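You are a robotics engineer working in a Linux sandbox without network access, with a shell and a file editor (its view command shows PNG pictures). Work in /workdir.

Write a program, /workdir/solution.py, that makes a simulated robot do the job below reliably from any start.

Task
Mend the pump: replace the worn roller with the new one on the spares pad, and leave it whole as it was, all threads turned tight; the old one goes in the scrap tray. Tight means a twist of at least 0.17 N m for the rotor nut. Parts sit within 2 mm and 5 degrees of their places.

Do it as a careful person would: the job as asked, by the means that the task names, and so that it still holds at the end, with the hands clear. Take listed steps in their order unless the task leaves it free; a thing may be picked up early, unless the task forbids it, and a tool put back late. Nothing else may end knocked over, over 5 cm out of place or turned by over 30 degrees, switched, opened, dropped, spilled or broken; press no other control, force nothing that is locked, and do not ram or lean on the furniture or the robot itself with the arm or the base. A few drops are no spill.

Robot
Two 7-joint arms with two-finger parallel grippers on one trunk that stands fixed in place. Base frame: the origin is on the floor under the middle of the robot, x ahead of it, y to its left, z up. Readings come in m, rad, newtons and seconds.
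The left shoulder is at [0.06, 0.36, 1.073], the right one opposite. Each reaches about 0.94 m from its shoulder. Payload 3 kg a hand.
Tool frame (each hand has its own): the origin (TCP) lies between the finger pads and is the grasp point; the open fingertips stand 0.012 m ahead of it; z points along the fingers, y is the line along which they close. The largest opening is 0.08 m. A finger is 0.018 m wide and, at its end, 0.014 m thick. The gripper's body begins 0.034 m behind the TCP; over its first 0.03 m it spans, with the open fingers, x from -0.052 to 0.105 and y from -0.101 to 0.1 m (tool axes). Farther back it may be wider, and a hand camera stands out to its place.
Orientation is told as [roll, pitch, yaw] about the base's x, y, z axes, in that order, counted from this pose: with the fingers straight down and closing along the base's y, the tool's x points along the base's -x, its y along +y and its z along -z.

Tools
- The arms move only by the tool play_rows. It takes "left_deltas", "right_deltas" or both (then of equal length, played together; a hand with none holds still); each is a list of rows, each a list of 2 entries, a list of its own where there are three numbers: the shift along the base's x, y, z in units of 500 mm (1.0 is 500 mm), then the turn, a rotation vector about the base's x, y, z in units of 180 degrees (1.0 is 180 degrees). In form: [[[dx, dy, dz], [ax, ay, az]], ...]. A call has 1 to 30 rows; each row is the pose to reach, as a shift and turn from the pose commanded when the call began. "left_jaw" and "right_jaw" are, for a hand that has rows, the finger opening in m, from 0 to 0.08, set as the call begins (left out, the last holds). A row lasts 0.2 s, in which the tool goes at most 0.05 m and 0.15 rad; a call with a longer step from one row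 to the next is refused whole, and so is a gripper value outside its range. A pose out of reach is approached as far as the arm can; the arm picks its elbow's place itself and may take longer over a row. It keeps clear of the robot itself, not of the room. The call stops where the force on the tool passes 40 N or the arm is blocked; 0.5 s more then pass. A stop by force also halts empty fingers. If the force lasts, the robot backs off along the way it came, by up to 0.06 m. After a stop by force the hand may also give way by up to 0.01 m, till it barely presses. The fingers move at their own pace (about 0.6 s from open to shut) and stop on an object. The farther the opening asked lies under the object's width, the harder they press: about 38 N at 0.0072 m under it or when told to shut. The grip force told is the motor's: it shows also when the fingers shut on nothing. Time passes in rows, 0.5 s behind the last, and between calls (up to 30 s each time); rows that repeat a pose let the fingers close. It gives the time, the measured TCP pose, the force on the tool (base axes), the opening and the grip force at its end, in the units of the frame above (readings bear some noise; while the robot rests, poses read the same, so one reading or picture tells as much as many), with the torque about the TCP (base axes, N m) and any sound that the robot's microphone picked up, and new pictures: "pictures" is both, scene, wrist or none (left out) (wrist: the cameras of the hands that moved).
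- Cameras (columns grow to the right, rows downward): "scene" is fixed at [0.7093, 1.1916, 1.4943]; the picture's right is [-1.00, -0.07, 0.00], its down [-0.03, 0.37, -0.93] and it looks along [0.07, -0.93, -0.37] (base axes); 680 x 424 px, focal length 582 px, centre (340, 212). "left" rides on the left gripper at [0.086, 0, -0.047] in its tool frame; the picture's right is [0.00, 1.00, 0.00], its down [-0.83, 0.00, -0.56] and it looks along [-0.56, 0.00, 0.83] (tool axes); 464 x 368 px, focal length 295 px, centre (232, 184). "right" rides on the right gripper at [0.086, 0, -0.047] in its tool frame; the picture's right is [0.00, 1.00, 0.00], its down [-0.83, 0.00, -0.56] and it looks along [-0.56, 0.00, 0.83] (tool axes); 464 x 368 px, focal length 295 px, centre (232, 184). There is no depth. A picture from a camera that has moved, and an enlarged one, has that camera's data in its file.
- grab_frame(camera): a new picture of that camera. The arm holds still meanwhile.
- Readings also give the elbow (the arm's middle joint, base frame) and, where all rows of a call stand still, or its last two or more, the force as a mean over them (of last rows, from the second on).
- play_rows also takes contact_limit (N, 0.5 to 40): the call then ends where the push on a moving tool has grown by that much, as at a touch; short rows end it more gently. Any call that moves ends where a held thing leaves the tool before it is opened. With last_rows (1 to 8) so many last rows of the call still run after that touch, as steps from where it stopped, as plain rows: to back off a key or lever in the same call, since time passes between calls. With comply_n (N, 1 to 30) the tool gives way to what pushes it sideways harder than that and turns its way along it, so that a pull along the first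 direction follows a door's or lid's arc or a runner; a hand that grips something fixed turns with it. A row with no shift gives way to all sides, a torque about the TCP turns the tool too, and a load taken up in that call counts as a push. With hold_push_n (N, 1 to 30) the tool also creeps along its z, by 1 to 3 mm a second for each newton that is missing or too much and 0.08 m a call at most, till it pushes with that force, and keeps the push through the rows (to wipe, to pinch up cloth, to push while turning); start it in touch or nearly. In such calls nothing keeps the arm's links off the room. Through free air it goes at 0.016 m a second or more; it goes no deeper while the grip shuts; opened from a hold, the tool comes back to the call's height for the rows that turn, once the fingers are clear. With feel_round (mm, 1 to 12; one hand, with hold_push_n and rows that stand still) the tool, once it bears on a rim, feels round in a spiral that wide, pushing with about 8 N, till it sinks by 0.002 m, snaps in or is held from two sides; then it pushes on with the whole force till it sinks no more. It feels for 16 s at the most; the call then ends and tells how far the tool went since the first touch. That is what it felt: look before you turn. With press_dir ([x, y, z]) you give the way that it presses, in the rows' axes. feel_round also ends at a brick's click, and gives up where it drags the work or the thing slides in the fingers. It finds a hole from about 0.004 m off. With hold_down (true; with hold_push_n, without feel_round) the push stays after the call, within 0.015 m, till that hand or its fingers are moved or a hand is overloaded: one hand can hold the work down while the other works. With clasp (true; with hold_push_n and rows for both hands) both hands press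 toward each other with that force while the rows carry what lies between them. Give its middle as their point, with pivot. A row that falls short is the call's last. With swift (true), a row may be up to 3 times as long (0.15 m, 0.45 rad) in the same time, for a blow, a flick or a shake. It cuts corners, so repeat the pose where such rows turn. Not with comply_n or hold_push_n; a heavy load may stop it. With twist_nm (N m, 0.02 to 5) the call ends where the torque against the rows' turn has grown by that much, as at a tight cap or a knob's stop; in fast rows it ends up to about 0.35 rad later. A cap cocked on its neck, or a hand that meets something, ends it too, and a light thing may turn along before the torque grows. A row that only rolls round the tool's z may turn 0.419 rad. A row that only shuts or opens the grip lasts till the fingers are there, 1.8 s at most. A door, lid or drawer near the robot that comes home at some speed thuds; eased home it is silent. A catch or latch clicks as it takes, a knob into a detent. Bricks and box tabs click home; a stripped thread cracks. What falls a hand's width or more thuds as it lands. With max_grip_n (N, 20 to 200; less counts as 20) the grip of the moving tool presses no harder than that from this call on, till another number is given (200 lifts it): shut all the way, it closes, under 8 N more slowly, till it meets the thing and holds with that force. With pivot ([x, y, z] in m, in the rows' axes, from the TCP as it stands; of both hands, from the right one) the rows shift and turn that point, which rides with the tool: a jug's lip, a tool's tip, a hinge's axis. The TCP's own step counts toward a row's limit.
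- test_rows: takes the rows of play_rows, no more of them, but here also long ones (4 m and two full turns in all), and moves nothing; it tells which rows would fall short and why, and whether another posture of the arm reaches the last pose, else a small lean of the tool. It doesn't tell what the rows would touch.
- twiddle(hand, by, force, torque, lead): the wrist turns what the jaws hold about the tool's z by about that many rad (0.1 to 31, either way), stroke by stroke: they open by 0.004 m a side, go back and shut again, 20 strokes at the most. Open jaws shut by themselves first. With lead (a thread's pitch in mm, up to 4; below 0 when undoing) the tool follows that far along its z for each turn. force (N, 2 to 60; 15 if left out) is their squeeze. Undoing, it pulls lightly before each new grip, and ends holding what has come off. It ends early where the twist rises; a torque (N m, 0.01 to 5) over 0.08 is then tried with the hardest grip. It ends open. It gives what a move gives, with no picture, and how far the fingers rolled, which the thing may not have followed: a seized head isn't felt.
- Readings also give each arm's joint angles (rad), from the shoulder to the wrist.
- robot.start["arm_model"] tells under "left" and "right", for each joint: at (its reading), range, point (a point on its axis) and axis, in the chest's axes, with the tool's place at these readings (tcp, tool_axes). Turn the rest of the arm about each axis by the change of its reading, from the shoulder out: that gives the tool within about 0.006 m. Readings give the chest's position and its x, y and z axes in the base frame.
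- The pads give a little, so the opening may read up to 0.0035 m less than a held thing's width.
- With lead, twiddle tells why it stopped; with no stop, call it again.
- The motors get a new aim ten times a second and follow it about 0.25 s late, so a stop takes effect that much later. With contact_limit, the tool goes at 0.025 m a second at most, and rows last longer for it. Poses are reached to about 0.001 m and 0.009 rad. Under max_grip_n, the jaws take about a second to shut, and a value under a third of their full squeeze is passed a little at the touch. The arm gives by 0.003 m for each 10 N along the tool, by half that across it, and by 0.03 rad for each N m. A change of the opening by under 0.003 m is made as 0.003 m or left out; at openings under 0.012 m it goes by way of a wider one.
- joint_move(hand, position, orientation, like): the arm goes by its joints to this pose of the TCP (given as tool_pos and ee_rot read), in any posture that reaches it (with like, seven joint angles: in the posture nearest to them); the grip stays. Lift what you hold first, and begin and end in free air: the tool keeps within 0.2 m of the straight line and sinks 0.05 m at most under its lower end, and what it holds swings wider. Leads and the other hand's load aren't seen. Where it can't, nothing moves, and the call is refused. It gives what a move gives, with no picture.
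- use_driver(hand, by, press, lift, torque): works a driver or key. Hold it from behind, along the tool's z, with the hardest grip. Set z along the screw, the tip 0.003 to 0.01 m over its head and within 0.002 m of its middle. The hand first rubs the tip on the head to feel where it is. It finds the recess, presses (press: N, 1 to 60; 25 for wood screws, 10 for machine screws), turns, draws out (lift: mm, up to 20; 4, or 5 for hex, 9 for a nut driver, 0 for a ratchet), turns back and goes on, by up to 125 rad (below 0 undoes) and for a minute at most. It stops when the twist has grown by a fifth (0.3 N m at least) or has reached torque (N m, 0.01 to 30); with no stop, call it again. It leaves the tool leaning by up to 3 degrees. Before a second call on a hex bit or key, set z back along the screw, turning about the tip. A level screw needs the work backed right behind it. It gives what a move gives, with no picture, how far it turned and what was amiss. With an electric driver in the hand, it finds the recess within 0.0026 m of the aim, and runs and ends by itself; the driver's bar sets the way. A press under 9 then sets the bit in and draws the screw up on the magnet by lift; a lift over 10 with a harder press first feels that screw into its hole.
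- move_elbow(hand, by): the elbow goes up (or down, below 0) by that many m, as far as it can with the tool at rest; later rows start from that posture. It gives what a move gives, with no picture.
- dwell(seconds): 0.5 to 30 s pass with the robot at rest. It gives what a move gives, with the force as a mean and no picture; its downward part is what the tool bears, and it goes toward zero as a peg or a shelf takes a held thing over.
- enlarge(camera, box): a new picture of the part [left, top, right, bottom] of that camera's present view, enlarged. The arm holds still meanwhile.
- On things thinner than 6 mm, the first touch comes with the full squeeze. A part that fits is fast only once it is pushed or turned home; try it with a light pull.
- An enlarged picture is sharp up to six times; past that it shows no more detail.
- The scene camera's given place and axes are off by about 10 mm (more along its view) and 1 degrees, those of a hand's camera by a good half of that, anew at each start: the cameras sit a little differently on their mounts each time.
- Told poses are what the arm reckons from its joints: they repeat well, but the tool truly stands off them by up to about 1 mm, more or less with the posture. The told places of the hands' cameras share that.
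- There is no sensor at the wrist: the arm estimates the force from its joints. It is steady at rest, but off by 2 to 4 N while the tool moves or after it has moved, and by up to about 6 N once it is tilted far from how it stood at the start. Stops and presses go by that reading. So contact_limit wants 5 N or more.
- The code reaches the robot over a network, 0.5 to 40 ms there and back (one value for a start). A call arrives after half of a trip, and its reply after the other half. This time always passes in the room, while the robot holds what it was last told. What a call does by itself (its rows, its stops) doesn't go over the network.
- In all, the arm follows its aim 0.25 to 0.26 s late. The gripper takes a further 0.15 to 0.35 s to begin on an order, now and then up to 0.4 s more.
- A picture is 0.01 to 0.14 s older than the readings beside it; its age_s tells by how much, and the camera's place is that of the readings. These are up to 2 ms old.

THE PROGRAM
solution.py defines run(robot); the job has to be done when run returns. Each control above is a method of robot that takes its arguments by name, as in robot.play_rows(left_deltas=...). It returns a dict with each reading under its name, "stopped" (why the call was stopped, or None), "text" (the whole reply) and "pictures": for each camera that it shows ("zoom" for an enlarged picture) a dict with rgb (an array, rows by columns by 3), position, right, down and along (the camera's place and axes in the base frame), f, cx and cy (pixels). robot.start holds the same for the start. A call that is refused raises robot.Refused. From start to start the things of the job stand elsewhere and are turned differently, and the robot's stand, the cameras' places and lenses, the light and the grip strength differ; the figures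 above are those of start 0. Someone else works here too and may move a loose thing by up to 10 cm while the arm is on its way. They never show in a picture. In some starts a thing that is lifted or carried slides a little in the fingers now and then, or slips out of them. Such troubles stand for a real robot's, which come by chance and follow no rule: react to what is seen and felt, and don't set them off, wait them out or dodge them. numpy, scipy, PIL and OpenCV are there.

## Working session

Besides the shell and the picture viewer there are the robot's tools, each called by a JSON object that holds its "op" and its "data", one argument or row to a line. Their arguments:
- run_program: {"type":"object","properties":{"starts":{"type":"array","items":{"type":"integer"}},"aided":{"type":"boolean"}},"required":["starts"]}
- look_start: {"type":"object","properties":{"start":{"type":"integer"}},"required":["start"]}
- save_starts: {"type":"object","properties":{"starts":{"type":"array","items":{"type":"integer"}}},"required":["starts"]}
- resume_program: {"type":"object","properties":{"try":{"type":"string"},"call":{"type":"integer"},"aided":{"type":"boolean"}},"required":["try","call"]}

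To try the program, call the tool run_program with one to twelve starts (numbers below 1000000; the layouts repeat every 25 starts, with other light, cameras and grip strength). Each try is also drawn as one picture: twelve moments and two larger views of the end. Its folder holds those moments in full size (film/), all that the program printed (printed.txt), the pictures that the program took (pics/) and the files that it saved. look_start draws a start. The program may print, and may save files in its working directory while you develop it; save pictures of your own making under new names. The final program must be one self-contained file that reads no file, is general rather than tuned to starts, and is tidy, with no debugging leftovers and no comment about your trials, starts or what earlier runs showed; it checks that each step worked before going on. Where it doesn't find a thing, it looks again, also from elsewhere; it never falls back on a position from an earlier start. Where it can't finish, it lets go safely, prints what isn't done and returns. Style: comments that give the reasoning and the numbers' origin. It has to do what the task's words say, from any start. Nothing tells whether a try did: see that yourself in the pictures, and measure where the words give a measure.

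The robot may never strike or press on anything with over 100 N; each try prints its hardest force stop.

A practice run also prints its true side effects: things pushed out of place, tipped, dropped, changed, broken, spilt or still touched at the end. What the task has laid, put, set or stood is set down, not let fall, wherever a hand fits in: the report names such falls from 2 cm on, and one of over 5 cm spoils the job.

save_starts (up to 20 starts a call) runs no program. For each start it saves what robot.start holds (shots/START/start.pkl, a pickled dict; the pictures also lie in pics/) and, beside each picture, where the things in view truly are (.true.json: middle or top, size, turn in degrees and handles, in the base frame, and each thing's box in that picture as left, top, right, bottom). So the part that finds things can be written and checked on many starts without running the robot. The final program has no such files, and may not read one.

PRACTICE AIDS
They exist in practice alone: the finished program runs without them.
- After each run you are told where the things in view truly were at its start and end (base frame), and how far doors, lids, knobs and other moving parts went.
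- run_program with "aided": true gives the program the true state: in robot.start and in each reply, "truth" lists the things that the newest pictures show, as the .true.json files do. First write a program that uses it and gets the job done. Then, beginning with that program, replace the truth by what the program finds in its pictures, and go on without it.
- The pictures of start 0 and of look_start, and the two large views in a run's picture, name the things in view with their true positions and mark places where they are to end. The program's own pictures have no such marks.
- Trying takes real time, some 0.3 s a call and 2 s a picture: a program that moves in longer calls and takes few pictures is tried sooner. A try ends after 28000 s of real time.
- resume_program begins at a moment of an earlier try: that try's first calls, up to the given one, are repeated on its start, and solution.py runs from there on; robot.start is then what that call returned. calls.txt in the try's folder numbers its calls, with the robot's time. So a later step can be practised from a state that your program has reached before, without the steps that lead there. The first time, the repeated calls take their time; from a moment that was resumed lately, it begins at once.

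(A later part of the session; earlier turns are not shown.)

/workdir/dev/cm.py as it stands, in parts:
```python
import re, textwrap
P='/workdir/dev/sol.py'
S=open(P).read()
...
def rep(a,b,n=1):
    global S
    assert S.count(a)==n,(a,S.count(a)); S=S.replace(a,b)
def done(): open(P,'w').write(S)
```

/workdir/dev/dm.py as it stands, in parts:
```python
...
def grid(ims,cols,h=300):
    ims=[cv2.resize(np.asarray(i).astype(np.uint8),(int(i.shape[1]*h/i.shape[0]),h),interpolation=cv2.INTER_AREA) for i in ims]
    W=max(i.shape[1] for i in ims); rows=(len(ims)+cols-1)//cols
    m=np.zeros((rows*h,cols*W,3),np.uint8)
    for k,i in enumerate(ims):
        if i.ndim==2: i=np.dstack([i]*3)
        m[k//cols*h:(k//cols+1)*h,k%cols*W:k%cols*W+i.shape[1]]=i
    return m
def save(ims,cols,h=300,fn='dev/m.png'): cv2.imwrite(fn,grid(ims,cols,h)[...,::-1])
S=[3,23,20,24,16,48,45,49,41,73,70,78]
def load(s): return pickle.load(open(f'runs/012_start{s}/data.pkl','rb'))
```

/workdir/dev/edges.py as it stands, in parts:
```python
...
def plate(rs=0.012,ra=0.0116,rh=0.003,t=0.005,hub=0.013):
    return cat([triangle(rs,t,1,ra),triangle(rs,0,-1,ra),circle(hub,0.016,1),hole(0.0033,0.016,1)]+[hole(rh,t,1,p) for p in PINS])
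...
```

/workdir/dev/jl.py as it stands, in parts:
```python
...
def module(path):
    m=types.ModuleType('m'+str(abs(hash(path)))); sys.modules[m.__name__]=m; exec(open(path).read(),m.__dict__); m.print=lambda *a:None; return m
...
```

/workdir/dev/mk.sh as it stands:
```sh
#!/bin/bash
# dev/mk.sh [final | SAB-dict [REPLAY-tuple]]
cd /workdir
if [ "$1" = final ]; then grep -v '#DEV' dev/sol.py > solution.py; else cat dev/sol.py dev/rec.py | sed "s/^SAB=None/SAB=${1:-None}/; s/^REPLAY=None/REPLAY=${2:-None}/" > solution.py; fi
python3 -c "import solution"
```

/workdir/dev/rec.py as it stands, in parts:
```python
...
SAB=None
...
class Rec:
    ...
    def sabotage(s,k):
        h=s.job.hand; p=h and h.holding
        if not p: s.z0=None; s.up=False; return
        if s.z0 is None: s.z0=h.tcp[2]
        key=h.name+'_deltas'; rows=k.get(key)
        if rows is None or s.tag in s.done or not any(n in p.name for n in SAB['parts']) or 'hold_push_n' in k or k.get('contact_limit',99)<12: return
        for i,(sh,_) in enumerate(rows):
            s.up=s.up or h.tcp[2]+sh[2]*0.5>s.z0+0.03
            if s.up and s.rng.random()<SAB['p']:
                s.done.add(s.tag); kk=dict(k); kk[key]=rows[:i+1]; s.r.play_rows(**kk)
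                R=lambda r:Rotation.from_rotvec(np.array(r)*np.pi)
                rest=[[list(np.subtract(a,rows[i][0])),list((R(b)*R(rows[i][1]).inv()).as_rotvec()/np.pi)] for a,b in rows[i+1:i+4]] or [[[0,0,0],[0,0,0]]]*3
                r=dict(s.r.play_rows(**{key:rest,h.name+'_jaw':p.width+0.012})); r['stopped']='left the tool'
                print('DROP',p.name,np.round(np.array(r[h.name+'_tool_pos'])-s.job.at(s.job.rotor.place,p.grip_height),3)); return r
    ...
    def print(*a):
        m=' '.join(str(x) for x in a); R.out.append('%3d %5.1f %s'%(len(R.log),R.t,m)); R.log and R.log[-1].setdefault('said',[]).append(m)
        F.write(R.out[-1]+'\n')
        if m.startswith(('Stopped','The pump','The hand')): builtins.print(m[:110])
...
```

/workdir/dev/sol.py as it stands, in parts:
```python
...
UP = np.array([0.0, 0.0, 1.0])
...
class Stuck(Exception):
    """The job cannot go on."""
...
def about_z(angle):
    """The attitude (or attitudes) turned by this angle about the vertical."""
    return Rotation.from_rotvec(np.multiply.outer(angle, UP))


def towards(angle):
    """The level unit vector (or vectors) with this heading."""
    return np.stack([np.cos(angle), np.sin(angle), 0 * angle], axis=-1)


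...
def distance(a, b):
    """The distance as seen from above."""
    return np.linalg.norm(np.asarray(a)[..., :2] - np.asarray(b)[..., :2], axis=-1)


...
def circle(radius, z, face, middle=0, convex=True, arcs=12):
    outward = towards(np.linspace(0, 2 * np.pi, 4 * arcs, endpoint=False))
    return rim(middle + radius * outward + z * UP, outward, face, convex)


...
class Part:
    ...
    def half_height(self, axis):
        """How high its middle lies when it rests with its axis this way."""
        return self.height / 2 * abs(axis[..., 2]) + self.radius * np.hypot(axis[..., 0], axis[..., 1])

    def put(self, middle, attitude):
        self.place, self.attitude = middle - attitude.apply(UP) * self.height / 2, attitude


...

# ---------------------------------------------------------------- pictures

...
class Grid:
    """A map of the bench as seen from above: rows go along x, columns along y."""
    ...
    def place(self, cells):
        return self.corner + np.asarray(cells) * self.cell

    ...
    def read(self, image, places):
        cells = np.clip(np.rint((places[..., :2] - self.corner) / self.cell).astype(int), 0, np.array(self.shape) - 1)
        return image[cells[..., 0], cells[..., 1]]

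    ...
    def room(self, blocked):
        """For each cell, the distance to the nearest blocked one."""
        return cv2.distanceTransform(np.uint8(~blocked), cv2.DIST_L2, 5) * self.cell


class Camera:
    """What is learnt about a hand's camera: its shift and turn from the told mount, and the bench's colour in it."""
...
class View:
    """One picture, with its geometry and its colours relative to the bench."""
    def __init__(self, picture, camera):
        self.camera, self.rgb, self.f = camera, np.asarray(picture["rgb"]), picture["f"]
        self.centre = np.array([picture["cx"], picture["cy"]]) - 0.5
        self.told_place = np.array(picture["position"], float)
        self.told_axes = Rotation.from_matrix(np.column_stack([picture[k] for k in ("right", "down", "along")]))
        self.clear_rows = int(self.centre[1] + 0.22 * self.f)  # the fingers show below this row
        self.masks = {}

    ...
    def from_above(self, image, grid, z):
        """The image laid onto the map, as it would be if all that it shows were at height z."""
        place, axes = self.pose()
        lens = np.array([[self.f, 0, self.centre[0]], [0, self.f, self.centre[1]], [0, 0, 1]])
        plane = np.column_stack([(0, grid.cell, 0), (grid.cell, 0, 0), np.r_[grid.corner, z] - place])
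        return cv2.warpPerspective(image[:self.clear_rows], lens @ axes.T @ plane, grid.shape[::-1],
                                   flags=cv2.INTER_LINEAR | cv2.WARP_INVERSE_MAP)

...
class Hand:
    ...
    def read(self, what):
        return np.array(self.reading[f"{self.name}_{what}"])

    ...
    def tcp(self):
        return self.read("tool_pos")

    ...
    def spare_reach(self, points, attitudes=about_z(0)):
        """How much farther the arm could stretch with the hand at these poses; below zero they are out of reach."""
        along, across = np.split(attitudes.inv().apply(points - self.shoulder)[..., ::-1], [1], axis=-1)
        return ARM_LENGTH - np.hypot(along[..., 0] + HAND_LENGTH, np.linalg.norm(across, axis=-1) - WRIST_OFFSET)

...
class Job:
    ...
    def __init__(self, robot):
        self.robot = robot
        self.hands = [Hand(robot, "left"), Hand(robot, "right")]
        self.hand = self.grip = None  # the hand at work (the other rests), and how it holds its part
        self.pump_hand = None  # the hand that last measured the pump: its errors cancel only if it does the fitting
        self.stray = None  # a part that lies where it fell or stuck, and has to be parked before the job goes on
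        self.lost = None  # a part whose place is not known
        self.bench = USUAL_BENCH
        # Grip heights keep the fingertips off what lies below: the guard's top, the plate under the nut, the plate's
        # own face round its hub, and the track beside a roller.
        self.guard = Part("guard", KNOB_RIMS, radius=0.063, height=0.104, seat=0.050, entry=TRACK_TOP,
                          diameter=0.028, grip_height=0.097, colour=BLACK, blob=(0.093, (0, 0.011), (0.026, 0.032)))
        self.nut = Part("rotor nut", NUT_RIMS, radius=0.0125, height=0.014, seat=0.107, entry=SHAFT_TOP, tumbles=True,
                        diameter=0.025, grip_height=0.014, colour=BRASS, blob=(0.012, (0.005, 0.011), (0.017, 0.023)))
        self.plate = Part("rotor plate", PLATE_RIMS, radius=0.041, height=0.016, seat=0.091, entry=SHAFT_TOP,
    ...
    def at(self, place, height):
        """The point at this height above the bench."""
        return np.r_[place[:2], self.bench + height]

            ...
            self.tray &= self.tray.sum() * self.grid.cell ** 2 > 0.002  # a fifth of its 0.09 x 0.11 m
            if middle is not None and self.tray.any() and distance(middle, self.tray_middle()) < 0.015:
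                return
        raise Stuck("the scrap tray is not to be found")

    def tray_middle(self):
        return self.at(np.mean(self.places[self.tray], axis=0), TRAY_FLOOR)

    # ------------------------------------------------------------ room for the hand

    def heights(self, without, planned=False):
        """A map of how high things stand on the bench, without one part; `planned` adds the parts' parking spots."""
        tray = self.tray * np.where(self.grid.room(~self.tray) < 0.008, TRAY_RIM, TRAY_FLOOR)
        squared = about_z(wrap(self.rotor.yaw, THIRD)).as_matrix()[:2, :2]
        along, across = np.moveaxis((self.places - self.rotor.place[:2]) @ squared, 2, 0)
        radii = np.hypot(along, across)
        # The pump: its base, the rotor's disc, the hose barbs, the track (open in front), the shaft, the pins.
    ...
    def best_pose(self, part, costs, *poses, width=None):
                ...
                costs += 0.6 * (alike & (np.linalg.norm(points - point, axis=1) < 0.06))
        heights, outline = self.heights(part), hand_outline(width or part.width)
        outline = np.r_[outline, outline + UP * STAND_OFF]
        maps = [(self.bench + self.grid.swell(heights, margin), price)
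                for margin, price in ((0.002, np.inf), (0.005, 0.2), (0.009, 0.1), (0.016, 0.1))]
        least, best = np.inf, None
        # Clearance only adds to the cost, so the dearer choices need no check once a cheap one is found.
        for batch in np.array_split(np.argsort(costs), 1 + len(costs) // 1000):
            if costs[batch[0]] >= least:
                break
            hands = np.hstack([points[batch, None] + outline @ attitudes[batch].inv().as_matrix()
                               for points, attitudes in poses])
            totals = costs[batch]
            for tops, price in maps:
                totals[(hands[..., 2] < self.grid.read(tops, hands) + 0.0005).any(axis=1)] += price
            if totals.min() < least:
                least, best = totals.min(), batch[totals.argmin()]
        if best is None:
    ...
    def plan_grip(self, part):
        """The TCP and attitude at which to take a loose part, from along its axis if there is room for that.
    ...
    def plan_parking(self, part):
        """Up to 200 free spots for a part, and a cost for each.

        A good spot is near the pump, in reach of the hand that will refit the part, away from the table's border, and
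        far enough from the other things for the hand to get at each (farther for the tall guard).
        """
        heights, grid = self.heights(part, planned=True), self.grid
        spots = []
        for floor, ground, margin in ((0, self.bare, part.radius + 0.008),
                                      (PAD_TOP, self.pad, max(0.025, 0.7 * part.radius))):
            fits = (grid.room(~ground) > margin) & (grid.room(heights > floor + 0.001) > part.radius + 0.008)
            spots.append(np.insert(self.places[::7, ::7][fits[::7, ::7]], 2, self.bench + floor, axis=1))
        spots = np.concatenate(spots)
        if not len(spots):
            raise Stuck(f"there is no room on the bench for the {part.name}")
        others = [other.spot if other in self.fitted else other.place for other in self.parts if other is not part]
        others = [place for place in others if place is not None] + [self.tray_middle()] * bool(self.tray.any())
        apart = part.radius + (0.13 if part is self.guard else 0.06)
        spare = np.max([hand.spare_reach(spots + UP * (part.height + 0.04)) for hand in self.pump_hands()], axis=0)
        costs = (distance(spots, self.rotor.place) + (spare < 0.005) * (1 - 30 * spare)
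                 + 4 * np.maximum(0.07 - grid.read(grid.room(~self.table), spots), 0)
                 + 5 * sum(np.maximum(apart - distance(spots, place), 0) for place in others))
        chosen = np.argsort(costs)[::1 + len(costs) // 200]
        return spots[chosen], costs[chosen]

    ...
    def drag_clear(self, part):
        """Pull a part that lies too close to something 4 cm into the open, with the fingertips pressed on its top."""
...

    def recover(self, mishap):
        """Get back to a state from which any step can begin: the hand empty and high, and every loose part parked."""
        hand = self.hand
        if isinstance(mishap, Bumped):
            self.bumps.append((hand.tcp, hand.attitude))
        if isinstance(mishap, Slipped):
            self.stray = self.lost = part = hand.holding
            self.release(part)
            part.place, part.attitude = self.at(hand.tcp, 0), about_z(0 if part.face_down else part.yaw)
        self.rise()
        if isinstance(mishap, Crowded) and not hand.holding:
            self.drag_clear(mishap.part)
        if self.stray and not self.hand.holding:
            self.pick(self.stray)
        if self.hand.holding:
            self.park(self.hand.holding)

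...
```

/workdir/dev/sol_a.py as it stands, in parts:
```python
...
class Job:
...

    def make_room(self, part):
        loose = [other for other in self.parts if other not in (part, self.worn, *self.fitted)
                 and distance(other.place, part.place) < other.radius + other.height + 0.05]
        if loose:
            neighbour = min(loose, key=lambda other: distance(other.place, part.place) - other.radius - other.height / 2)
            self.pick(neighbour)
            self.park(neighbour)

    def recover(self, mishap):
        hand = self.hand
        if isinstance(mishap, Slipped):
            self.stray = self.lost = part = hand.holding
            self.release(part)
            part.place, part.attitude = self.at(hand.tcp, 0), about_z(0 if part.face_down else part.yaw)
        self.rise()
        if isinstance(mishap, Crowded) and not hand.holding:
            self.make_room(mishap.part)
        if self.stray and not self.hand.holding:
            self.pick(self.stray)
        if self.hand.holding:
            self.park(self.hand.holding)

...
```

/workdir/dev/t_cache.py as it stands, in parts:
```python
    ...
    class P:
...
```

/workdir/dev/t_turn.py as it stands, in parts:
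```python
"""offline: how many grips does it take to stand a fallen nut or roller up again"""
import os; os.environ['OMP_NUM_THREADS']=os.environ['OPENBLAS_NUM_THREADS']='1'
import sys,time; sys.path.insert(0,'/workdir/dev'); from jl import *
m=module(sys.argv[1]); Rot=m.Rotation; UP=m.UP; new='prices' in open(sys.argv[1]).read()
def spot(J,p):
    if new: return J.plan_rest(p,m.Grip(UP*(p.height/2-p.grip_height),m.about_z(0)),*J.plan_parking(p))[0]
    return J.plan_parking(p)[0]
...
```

```bash
cd /workdir && cat > dev/t_crowd.py <<'EOF'
"""offline map: where can a fallen nut be gripped"""
import os; os.environ['OMP_NUM_THREADS']=os.environ['OPENBLAS_NUM_THREADS']='1'
import sys,time,cv2; sys.path.insert(0,'/workdir/dev'); from jl import *
m=module('dev/sol.py'); Rot=m.Rotation; UP=m.UP
def one(k):
    J,d=job(m,FILES[k]); rng=np.random.default_rng(k)
    for p,s in zip(J.parts[:3],d['spots']): p.spot=s
    J.guard.place=J.guard.spot; J.guard.spot=None; J.fitted.remove(J.guard); J.fitted.remove(J.nut); J.nut.spot=None; hand0=J.hand; part=J.nut
    H=J.heights(part); im=cv2.cvtColor(np.uint8(np.clip(255-H*1500,60,255)),cv2.COLOR_GRAY2RGB); im[J.bare&(H<0.001)]=(235,245,235)
    ok=J.table&(m.distance(J.places,J.rotor.place)<0.3)&(J.grid.room(H>0.004)>0.014); C=np.argwhere(ok)
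    for c in C[rng.integers(len(C),size=130)]:
        kind=rng.choice(['down','side','up']); hd=rng.uniform(-3.14,3.14)
        att=m.about_z(hd)*Rot.from_euler('y',dict(down=np.pi,side=np.pi/2,up=0)[kind]); part.put(J.at(J.grid.place(c),part.half_height(att.apply(UP))),att)
        res=[]
        first=hand0 if hand0.spare_reach(part.place+UP*part.grip_height)>=-0.07 else max(J.hands,key=lambda h:min(h.spare_reach(J.at(part.place,0.06)),0.02))
        for J.hand in (first,[h for h in J.hands if h is not first][0]):
            try: J.plan_grip(part); res.append(1); break
            except m.Mishap: res.append(0)
        col=(0,160,0) if res[0] else (0,0,255) if res[1] else (255,0,0)
        p=(int(c[1]),int(c[0]))
        if kind=='side': cv2.line(im,p,(int(c[1]+14*np.sin(hd)),int(c[0]+14*np.cos(hd))),col,2)
        cv2.circle(im,p,6,col,-1 if kind!='down' else 2)
    im=np.ascontiguousarray(im[::-1,::-1]); cv2.putText(im,f'{FILES[k][-6:-3]} {hand0.name} {J.rotor.place[:2].round(2)}',(5,20),0,0.6,(255,255,0),2)
    return cv2.resize(im,None,fx=0.75,fy=0.75,interpolation=cv2.INTER_AREA)
from multiprocessing import Pool
with Pool(2) as P: ims=P.map(one,[int(a) for a in sys.argv[1:]])
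cv2.imwrite('dev/m.png',np.vstack([np.hstack(ims[i:i+2]) for i in range(0,len(ims),2)])[...,::-1])
EOF
time python3 dev/t_crowd.py 1 2 7 12 13 22
```

```text
real	1m2.017s
user	1m56.424s
sys	0m3.532s
```

View /workdir/dev/m.png

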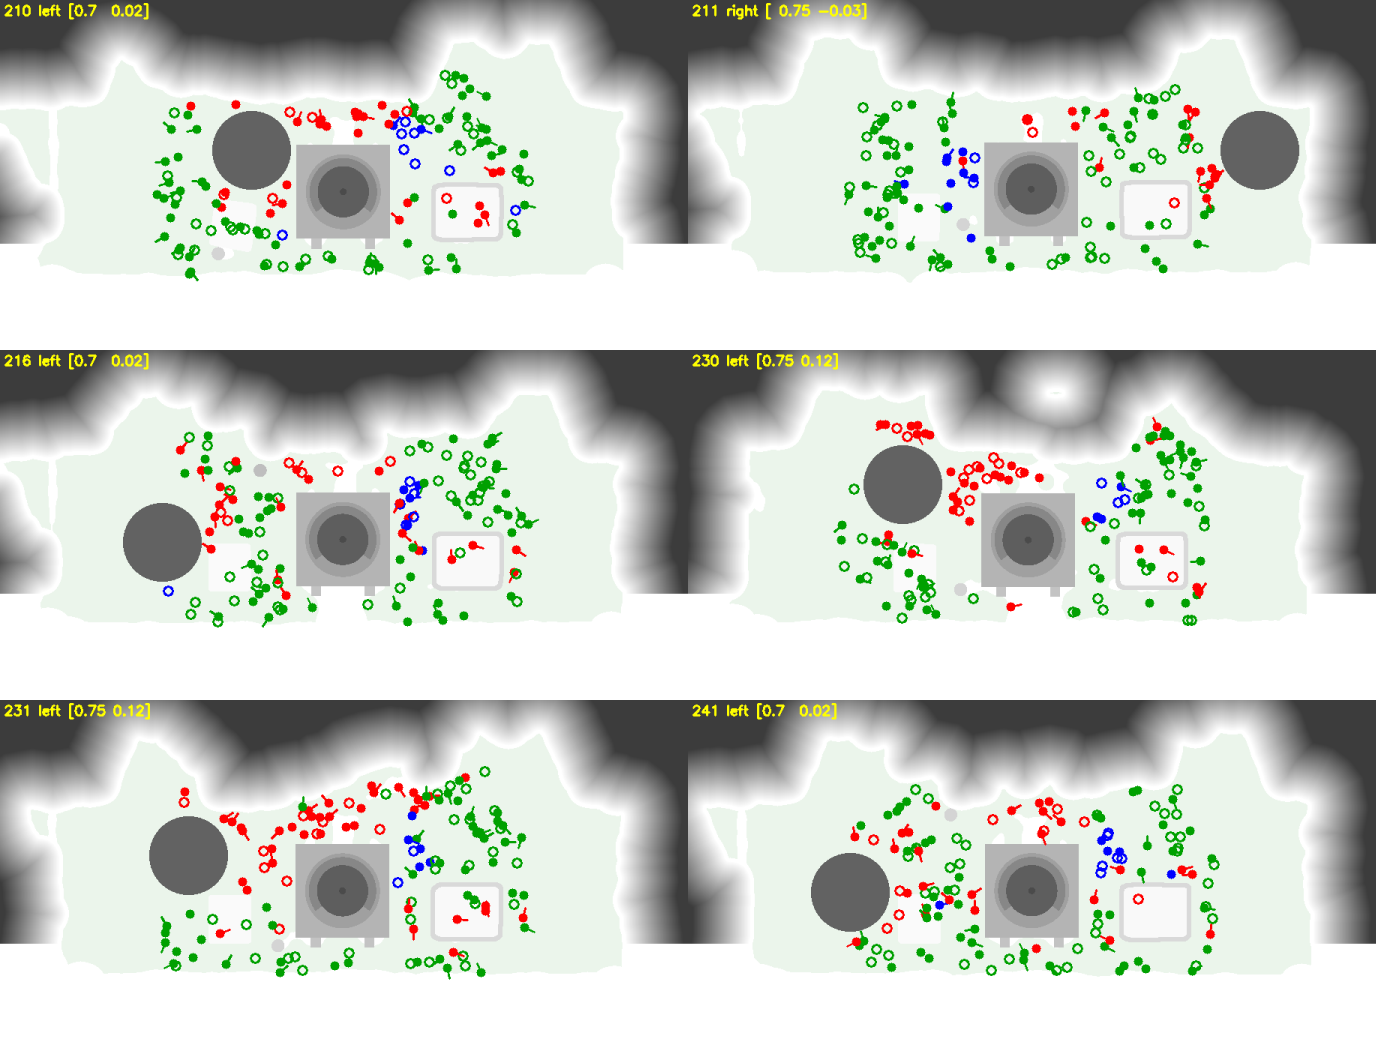

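```bash
cd /workdir && cat dev/dm.py; grep -E "M (rotor|worn|new)[ a-z]*\[| W " runs/045_start252/log.txt | grep -v -E "plate|nut" | cut -c1-80; cat > /tmp/t.py <<'EOF'
import sys,pickle,numpy as np,cv2; sys.path.insert(0,'/workdir/dev'); from jl import *
m=module('dev/sol.py'); D=pickle.load(open('runs/045_start252/data.pkl','rb')); L=D['log']
idx=[i for i,l in enumerate(L) if l['rep'].get('pictures') and any(('M rotor [' in s or s.startswith('W ') or 'M worn' in s) for s in l.get('said',[]))]
g=m.Grid((0.8028,0.12),(0.16,0.16),0.0004); rows=[]
for z in (0.066,0.070,0.074,0.080):
    row=[]
    for i in idx[:3]:
        c=m.Camera(); c.mount=L[i]['mount']; p=list(L[i]['rep']['pictures'].values())[0]; v=m.View(p,c); v.clear_rows=10000
        im=np.ascontiguousarray(np.uint8(np.clip(v.from_above(np.float32(v.rgb),g,0.87+z)*1.6,0,255)))
        for k in range(0,401,25): im[k:k+1:,::4]=(0,255,255) if k==200 else (0,120,120); im[::4,k:k+1]=(0,255,255) if k==200 else (0,120,120)
        cv2.putText(im,f'{z} cam{np.round((v.told_place-(0.8028,0.12,0.87))*1000)}',(3,14),0,0.45,(255,255,0),1); row.append(im[20:330])
    rows.append(np.hstack(row))
cv2.imwrite('dev/m.png',np.vstack(rows[1:])[...,::-1])
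for i in idx[:3]: print(np.round((np.array(list(L[i]['rep']['pictures'].values())[0]['position'])-(0.8028,0.12,0.87))*1000))
EOF
python3 /tmp/t.py
```

```text
import pickle,sys,cv2,numpy as np
def grid(ims,cols,h=300):
    ims=[cv2.resize(np.asarray(i).astype(np.uint8),(int(i.shape[1]*h/i.shape[0]),h),interpolation=cv2.INTER_AREA) for i in ims]
    W=max(i.shape[1] for i in ims); rows=(len(ims)+cols-1)//cols
    m=np.zeros((rows*h,cols*W,3),np.uint8)
    for k,i in enumerate(ims):
        if i.ndim==2: i=np.dstack([i]*3)
        m[k//cols*h:(k//cols+1)*h,k%cols*W:k%cols*W+i.shape[1]]=i
    return m
def save(ims,cols,h=300,fn='dev/m.png'): cv2.imwrite(fn,grid(ims,cols,h)[...,::-1])
S=[3,23,20,24,16,48,45,49,41,73,70,78]
def load(s): return pickle.load(open(f'runs/012_start{s}/data.pkl','rb'))
152 274.0 M rotor [0.8028 0.1199 0.9332] d[-0.6  0.5] yaw -0.003 q0.83
154 275.0 W [ 0.61 -0.03 -0.02]
157 277.6 M worn roller [0.7751 0.1197 0.9332] d[ 0.4 -0.3] yaw -0.003 q0.83
183 325.2 M rotor [0.8034 0.1195 0.9332] d[ 0.6 -0.4] yaw -0.002 q0.89
190 336.9 M new roller [0.7437 0.2355 0.8702] d[-0.   0.1] yaw 0.000 q0.90
212 374.9 M rotor [0.8032 0.1196 0.9332] d[-0.1  0.1] yaw -0.003 q0.87
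213 374.9 M new roller [0.7754 0.1197 0.9332] d[ 0.2 -0. ] yaw -0.003 q0.70
215 375.8 M rotor [0.803  0.1195 0.9332] d[-0.2 -0.1] yaw -0.001 q0.87
[-84.  -1. 200.]
[-116.   -0.  247.]
[-114.   -0.  176.]
```

View /workdir/dev/m.png

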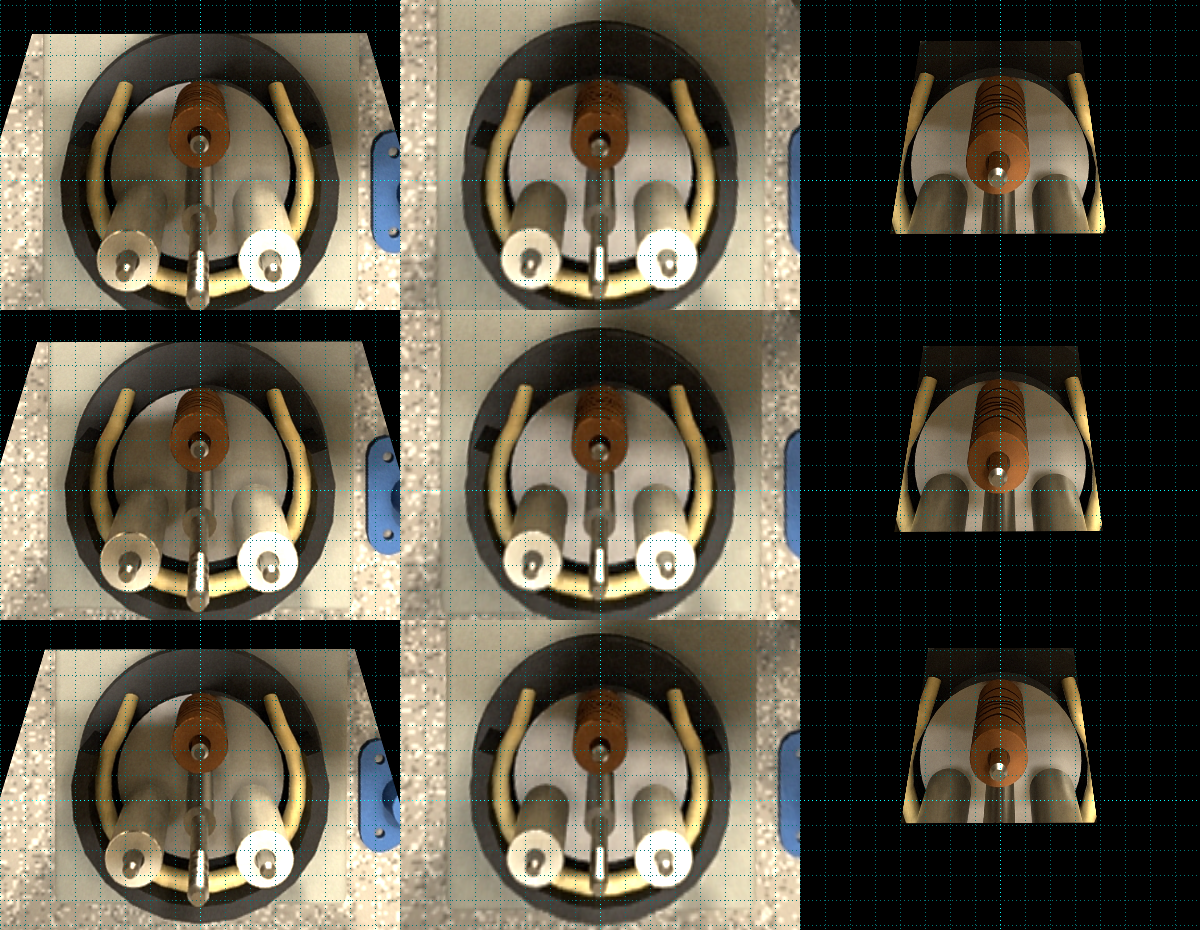

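```bash
cd /workdir && cat > /tmp/e.py <<'EOF'
exec(open('/workdir/dev/cm.py').read())
rep("            if costs[batch[0]] >= least:\n","            if costs[batch].min(initial=np.inf) >= least:\n")
done()
EOF
python3 /tmp/e.py && time timeout 570 python3 dev/t_chain.py 30 0 1 2 7 12 13 22
```

```text
good [('', 88), ('o', 32), ('[ard]U', 14), ('e', 6), ('>', 5), ('[ler]U[ard]U', 3), ('>e', 2), ('[ard]U>', 2), ('>o', 2), ('[ard]U>>', 1), ('eo', 1), ('>>>o', 1), ('>[ard]U', 1), ('>[ler]U>e', 1), ('>>', 1), ('[ate]U[ler]U[ler]U>', 1), ('[ate]U>', 1)]
bad [('s', '[ate]U[ard]U[ard]U[ard]U[ard]U'), ('s', '[ate]U[ard]U[ler]U[ler]U[ler]U'), ('d', '[ard]U[ate]U[ate]U[ate]U[ate]U'), ('d', '[ate]U[ate]U[ate]U[ate]U[ate]U'), ('u', '[ate]U[ler]U[ate]U[ate]U[ate]U'), ('d', '[ate]U[ate]U[ate]U[ate]U[ate]U'), ('s', '[ate]U[ler]U[ate]U[ate]U[ate]U'), ('s', '[ate]U[ler]U[ler]U[ler]U[ler]U'), ('s', '[ate]U[ate]U[ate]U[ate]U[ate]U'), ('d', '[ate]U[ler]U[ler]U[ler]U[ler]U'), ('d', '[ler]U[ate]U[ate]U[ate]U[ate]U'), ('u', '>[ate]U[ler]U[ard]U[ard]U[ard]'), ('d', '[ate]U[ler]U[ler]U[ler]U[ler]U'), ('s', '[ate]U[ler]U[ler]U[ler]U[ler]U'), ('d', '[ate]U[ler]U[ler]U[ler]U[ler]U'), ('u', '[ate]U[ler]U[ler]U[ler]U[ler]U'), ('s', '[ate]U[ler]U[ler]U[ler]U[ler]U'), ('s', '>[ate]U[ler]U[ler]U[ler]U[ler]')]
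max t 10.796156883239746
real	2m31.104s
user	4m13.094s
sys	0m6.722s
```

View /workdir/dev/m.png

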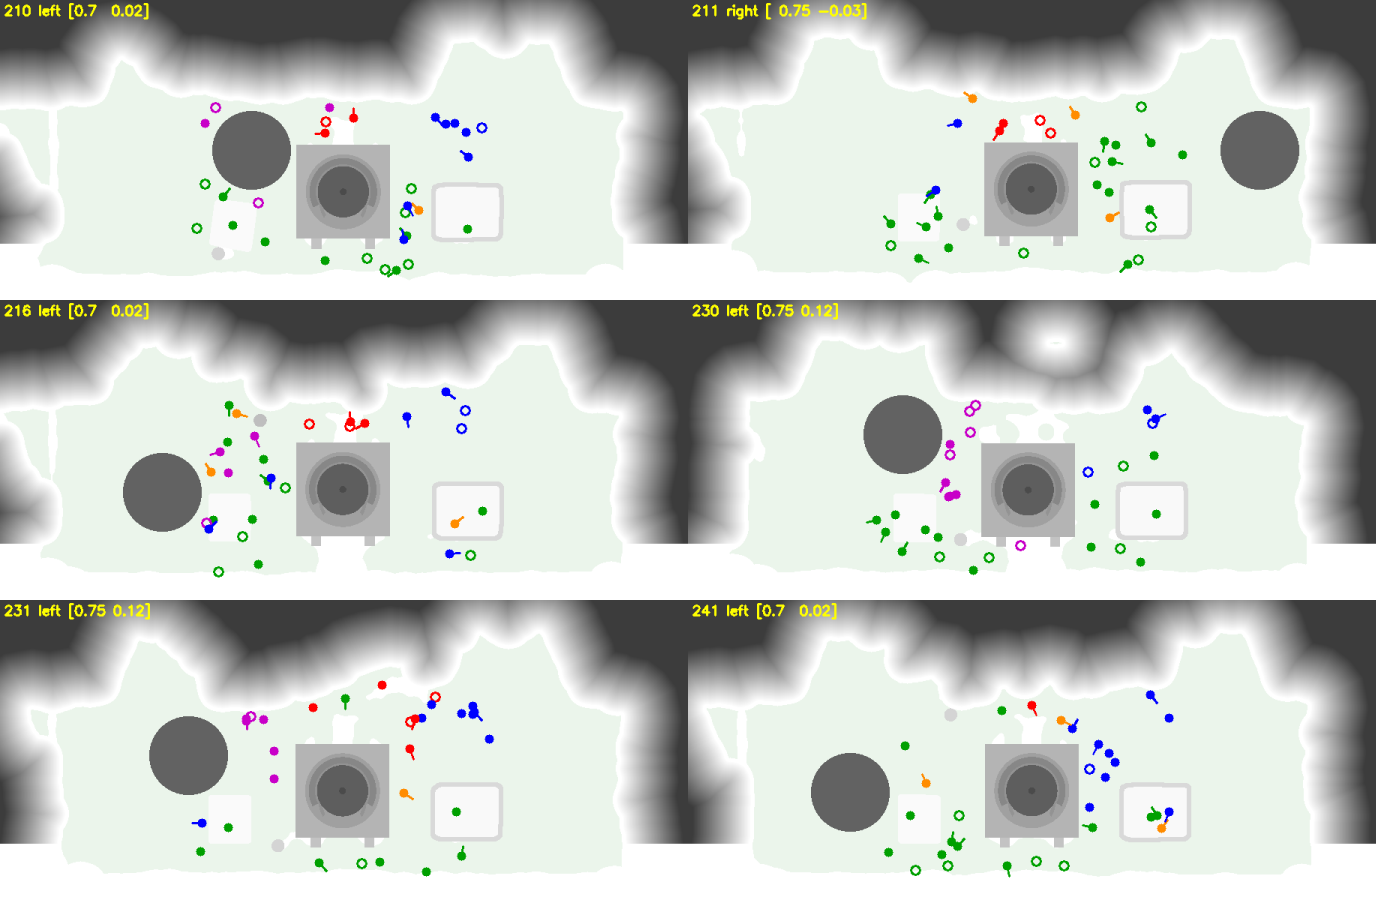

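```bash
cd /workdir && cat > /tmp/e.py <<'EOF'
exec(open('/workdir/dev/cm.py').read())
def cut(a,b,new):
    global S
    i=S.index(a); j=S.index(b,i); S=S[:i]+new+S[j:]
cut("    def make_room(","    def recover(",'''    def clear_away_from(self, part):
        """Have the part's nearest neighbour parked elsewhere: for a small part, that may be the pump's topmost one.

        Beyond 12 cm nothing is in the hand's way, and it is no use to move the same neighbour twice.
        """
        staying = self.strays + self.cleared + self.fitted[:-1 if part.tumbles else None]
        gaps = {other: distance(other.middle, part.middle) - other.radius
                for other in self.parts if other not in staying and not self.in_tray(other)}
        if min(gaps.values(), default=np.inf) > 0.12:
            raise Stuck(f"the {part.name} lies where the hand can't get at it")
        self.cleared.append(min(gaps, key=gaps.get))
        self.strays.append(self.cleared[-1])

''')
rep("            self.make_room(mishap.part)\n","""            try:
                self.drag_clear(mishap.part)
            except Crowded:
                self.clear_away_from(mishap.part)
""")
rep("        self.lost = None  # a part","        self.cleared = []  # parts that have been moved out of the way\n        self.lost = None  # a part")
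rep("        return self.grid.read(self.grid.room(~self.tray), self.worn.middle) > 0.008\n","        return self.in_tray(self.worn)\n")
rep("    # ------------------------------------------------------------ room for the hand","""    def in_tray(self, part):
        return self.grid.read(self.grid.room(~self.tray), part.middle) > 0.008

    # ------------------------------------------------------------ room for the hand""")
rep("""        others = [place for place in others if place is not None] + [self.tray_middle()] * bool(self.tray.any())
""","""        others = [place for place in (*others, self.rotor.place) if place is not None]
        others += [self.tray_middle()] if self.tray.any() else []
""")
done()
EOF
python3 /tmp/e.py && python3 - <<'EOF'
s=open('/workdir/dev/t_chain.py').read()
s=s.replace("s=''; stack=[part]","s=''; J.strays=stack=[part]; J.cleared=[]")
s=s.replace("mov=[o for o in J.parts if o is not p and o not in J.fitted[:-1]]; o=min(mov,key=lambda o:m.distance(o.middle,p.middle)-o.radius); stack.append(o); s+='['+o.name[-3:]+']'",
"""try: J.clear_away_from(p); s+='['+stack[-1].name[:1]+stack[-1].name[-2:]+']'
                except m.Stuck: return s+'!',False""")
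s=s.replace("s+='>'","s+='>'+(str(np.round(way[:2]*1000).astype(int)) if VERB else '')").replace("def hold(","VERB=0\ndef hold(")
open('/workdir/dev/t_chain.py','w').write(s)
EOF
cat > dev/t_well.py <<'EOF'
import sys; sys.path.insert(0,'/workdir/dev'); import t_chain as T; from t_chain import *
T.VERB=1
def go(k):
    J=setup(k); hand0=J.hand; state=[(p.place,p.attitude,p.spot) for p in J.parts]; fitted=list(J.fitted); out=[f'{k} {hand0.name} {J.rotor.place.round(2)}']
    cases=[('nut','up',-9,29,0),('nut','up',-9,-29,0),('nut','down',-12,21,0),('nut','up',-15,-24,0),('nut','side',-14,26,2.1),('nut','side',-14,-24,-0.5),('nut','up',24,0,0),('nut','up',-48,10,0),
           ('new','up',-10,22,0),('new','side',-14,20,0.5),('new','side',-14,-20,2.1),('new','side',-44,0,1.57),('new','up',-40,15,0),('new','up',24,0,0)]
    for name,kind,x,y,hd in cases:
        for p,(a,b,s) in zip(J.parts,state): p.place,p.attitude,p.spot,p.endwise=a,b,s,False
        J.fitted=list(fitted); J.hand=hand0; part=getattr(J,name)
        if name=='new': J.fitted=[]; J.plate.place=J.plate.spot; J.nut.place=J.plate.spot+(0.0,0.08*np.sign(J.plate.spot[1]),0); J.worn.place=J.tray_middle()
        att=m.about_z(hd)*Rot.from_euler('y',dict(down=np.pi,side=np.pi/2,up=0)[kind]); part.put(J.at(J.rotor.place+(x/1000,y/1000,0),0.063+part.half_height(att.apply(UP))),att)
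        t=time.time(); s,good=chain(J,part,hand0,0); out.append(f'  {name} {kind} {x},{y}: {s} {good} {time.time()-t:.0f}s')
    return '\n'.join(out)
from multiprocessing import Pool
with Pool(2) as P: print('\n'.join(P.map(go,[int(a) for a in sys.argv[1:]])))
EOF
time timeout 570 python3 dev/t_well.py 2 12
```

```text
2 right [ 0.75 -0.03  0.93]
  nut up -9,29: [rte]U>[-28 -10] True 4s
  nut up -9,-29: [rte]U>[-28  10] True 5s
  nut down -12,21: [rte]U[wer]U>[-49  -9] True 5s
  nut up -15,-24: [rte]U>[-47  17] True 5s
  nut side -14,26: [rte]U[wer]U[ner]U! False 4s
  nut side -14,-24: [rte]U>[-15   3]>[-30   5] True 3s
  nut up 24,0: [rte]U[wer]U! False 4s
  nut up -48,10:  True 0s
  new up -10,22: >[-49  -9] True 1s
  new side -14,20: >[-49  -9] True 1s
  new side -14,-20: [rte]U! False 2s
  new side -44,0:  True 0s
  new up -40,15:  True 0s
  new up 24,0: [rte]U! False 2s
12 left [0.75 0.12 0.93]
  nut up -9,29: [rte]U>[-28 -10] True 5s
  nut up -9,-29: [rte]U>[-28  10] True 5s
  nut down -12,21: [rte]U[wer]U>[-49  -9] True 6s
  nut up -15,-24: [rte]U>[-49   9] True 5s
  nut side -14,26: [rte]U[wer]U[ner]U! False 5s
  nut side -14,-24: [rte]U>[-15   3]>[-30   5] True 3s
  nut up 24,0: [rte]U[wer]U! False 5s
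  nut up -48,10: o True 0s
  new up -10,22: >[-49  -9] True 1s
  new side -14,20: >[-47 -17] True 1s
  new side -14,-20: ! False 0s
  new side -44,0:  True 0s
  new up -40,15:  True 0s
  new up 24,0: ! False 0s
real	0m39.783s
user	1m12.091s
sys	0m5.007s
```

```bash
cd /workdir && cat > /tmp/e.py <<'EOF'
exec(open('/workdir/dev/cm.py').read())
rep("""        useful = ((gains > 0.005) & (widths.min(axis=1) >= np.minimum(widths[:, 0], part.radius) - 0.002)
""","""        # The part may begin in touch with something, but has to get clear of it as it goes.
        needed = np.minimum(widths[:, :1] + 0.2 * distance(paths, part.middle), part.radius) - 0.002
        useful = ((gains > 0.005) & (widths >= needed).all(axis=1)
""")
done()
s=open('/workdir/dev/rec.py').read()
s=s.replace("        for i,(sh,_) in enumerate(rows):\n            s.up","""        if 'well' in SAB:
            if not any(t in s.tag for t in SAB['well']) or np.hypot(*rows[-1][0][:2])<0.05: return
            s.done.add(s.tag); J=s.job; a=s.rng.choice([-1,1])*s.rng.uniform(1.8,2.3); to=J.at(J.rotor.place+s.rng.uniform(*SAB['r'])*towards(a),0.15)
            if distance(h.tcp,J.rotor.place)>0.05: to[2]=max(to[2],h.tcp[2])
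            r=dict(h.reading)
            for goal in (to,J.at(to,SAB.get('h',0.125))):
                d=goal-np.array(r[h.name+'_tool_pos']); n=2+int(np.linalg.norm(d)/0.02); r=s.r.play_rows(**{key:[[list(d*(i+1)/n/0.5),[0,0,0]] for i in range(n)]})
            r=dict(s.r.play_rows(**{key:[[[0,0,0],[0,0,0]]]*3,h.name+'_jaw':p.width+0.012})); r['stopped']='left the tool'; print('DROP',p.name,np.round(to-J.rotor.place,3)); return r
        for i,(sh,_) in enumerate(rows):
            s.up""")
open('/workdir/dev/rec.py','w').write(s)
EOF
python3 /tmp/e.py && python3 dev/t_well.py 2 | cut -c1-70; dev/mk.sh "dict(well=['undo'],r=(0.032,0.038),parts=['nut'],seed=1)"
```

```text
2 right [ 0.75 -0.03  0.93]
  nut up -9,29: [rte]U[wer]U>[-43 -25] True 3s
  nut up -9,-29: [rte]U[wer]U>[-43  25] True 3s
  nut down -12,21: [rte]U[wer]U>[-49  -9] True 3s
  nut up -15,-24: [rte]U[wer]U>[-47  17] True 3s
  nut side -14,26: [rte]U[wer]U[ner]U! False 4s
  nut side -14,-24: [rte]U[wer]U>[-47  17] True 3s
  nut up 24,0: [rte]U[wer]U! False 3s
  nut up -48,10:  True 0s
  new up -10,22: >[-49  -9] True 1s
  new side -14,20: >[-49  -9] True 1s
  new side -14,-20: [rte]U! False 1s
  new side -44,0:  True 0s
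  new up -40,15:  True 0s
  new up 24,0: [rte]U! False 2s
```

{"op": "run_program", "data": {
  "starts": [250,253,254,258],
  "aided": true
}}

```text
start 250: the program ran to its end; ended at 339 s after 190 calls; force stops 0; side effects: pp nut on the floor; picture: runs/046_start250/film.png
truly, at the start (base frame, m): roller middle [0.817, 0.144, 0.947], turned -90.0 degrees; roller middle [0.817, 0.096, 0.947], turned -90.0 degrees; roller middle [0.851, 0.29, 0.884], turned 70.0 degrees; rotor plate middle [0.796, 0.12, 0.969], turned -90.0 degrees; rotor nut middle [0.803, 0.12, 0.984], turned -90.0 degrees; pump guard middle [0.803, 0.12, 0.972], turned -90.0 degrees; worn roller middle [0.775, 0.12, 0.947], turned -90.0 degrees; scrap top [0.768, -0.08, 0.874], turned -90.0 degrees
truly, at the end (base frame, m): roller middle [0.817, 0.144, 0.947], turned -90.0 degrees; roller middle [0.851, 0.29, 0.884], turned 70.0 degrees; rotor plate middle [0.796, 0.12, 0.97], turned -90.0 degrees; pump guard middle [0.751, 0.497, 0.922], turned -90.0 degrees; worn roller middle [0.775, 0.12, 0.947], turned -90.0 degrees; scrap top [0.768, -0.08, 0.874], turned -90.0 degrees
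Stopped: the rotor nut is not to be found. Not done: undo the rotor nut; take the rotor plate off; put the wor

start 253: the program ran to its end; ended at 335 s after 192 calls; force stops 0; side effects: pp nut on the floor; picture: runs/046_start253/film.png
truly, at the start (base frame, m): roller middle [0.717, 0.144, 0.947], turned -90.0 degrees; roller middle [0.717, 0.096, 0.947], turned -90.0 degrees; roller middle [0.786, 0.242, 0.884], turned 120.0 degrees; rotor plate middle [0.696, 0.12, 0.969], turned -90.0 degrees; rotor nut middle [0.703, 0.12, 0.984], turned -90.0 degrees; pump guard middle [0.703, 0.12, 0.972], turned -90.0 degrees; worn roller middle [0.675, 0.12, 0.947], turned -90.0 degrees; scrap top [0.668, -0.08, 0.874], turned -90.0 degrees; scrap tray middle [0.668, -0.08, 0.882], turned -90.0 degrees; spares pad middle [0.658, 0.3, 0.871], turned -90.0 degrees; peristaltic pump middle [0.695, 0.12, 0.93], turned -90.0 degrees
truly, at the end (base frame, m): roller middle [0.717, 0.144, 0.947], turned -90.0 degrees; roller middle [0.786, 0.242, 0.884], turned 120.0 degrees; rotor plate middle [0.696, 0.12, 0.97], turned -90.0 degrees; pump guard middle [0.658, 0.494, 0.922], turned -90.0 degrees; worn roller middle [0.675, 0.12, 0.947], turned -90.0 degrees; scrap top [0.668, -0.08, 0.874], turned -90.0 degrees; spares pad middle [0.658, 0.3, 0.871], turned -90.0 degrees
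Stopped: the rotor nut is not to be found. Not done: undo the rotor nut; take the rotor plate off; put the wor

start 254: the program ran to its end; ended at 333 s after 187 calls; force stops 0; side effects: pp nut on the floor; picture: runs/046_start254/film.png
truly, at the start (base frame, m): roller middle [0.767, -0.006, 0.947], turned -90.0 degrees; roller middle [0.767, -0.054, 0.947], turned -90.0 degrees; roller middle [0.747, -0.146, 0.884], turned 105.0 degrees; rotor plate middle [0.746, -0.03, 0.969], turned -90.0 degrees; rotor nut middle [0.753, -0.03, 0.984], turned -90.0 degrees; pump guard middle [0.753, -0.03, 0.972], turned -90.0 degrees; worn roller middle [0.725, -0.03, 0.947], turned -90.0 degrees; scrap top [0.718, -0.23, 0.874], turned -90.0 degrees; spares pad middle [0.708, 0.15, 0.871], turned -90.0 degrees; peristaltic pump middle [0.745, -0.03, 0.93], turned -90.0 degrees
truly, at the end (base frame, m): roller middle [0.767, -0.006, 0.947], turned -90.0 degrees; roller middle [0.767, -0.054, 0.947], turned -90.0 degrees; roller middle [0.747, -0.146, 0.884], turned 105.0 degrees; rotor plate middle [0.746, -0.03, 0.97], turned -90.0 degrees; pump guard middle [0.772, -0.379, 0.922], turned -91.0 degrees; worn roller middle [0.725, -0.03, 0.947], turned -90.0 degrees; scrap top [0.718, -0.23, 0.874], turned -90.0 degrees
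Stopped: the rotor nut is not to be found. Not done: undo the rotor nut; take the rotor plate off; put the wor

start 258: the program ran to its end; ended at 770 s after 430 calls; force stops 0; side effects: none; picture: runs/046_start258/film.png
truly, at the start (base frame, m): roller middle [0.717, -0.056, 0.947], turned -90.0 degrees; roller middle [0.717, -0.104, 0.947], turned -90.0 degrees; roller middle [0.584, -0.061, 0.884], turned -66.0 degrees; rotor plate middle [0.696, -0.08, 0.969], turned -90.0 degrees; rotor nut middle [0.703, -0.08, 0.984], turned -90.0 degrees; pump guard middle [0.703, -0.08, 0.972], turned -90.0 degrees; worn roller middle [0.675, -0.08, 0.947], turned -90.0 degrees; scrap top [0.668, -0.28, 0.874], turned -90.0 degrees; spares pad middle [0.658, 0.1, 0.871], turned -90.0 degrees; peristaltic pump middle [0.695, -0.08, 0.93], turned -90.0 degrees
truly, at the end (base frame, m): roller middle [0.717, -0.056, 0.947], turned -90.0 degrees; roller middle [0.717, -0.104, 0.947], turned -90.0 degrees; roller middle [0.675, -0.08, 0.947], turned -67.0 degrees; rotor plate middle [0.696, -0.08, 0.969], turned -91.0 degrees; rotor nut middle [0.703, -0.08, 0.984], turned -11.0 degrees; pump guard middle [0.703, -0.08, 0.972], turned -92.0 degrees; worn roller middle [0.67, -0.279, 0.888], turned -98.0 degrees; scrap top [0.669, -0.28, 0.874], turned -90.0 degrees; scrap tray middle [0.669, -0.28, 0.882], turned -90.0 degrees
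truly, parts that move: right lab cupboard door turns from 0 (shut) to 108 (open) degrees: 0 at the start, 0 to 0 on the way, 0 at the end; left lab cupboard door turns from 0 (shut) to 108 (open) degrees: 0 at the start, 0 to 0 on the way, 0 at the end
The pump is mended.
```

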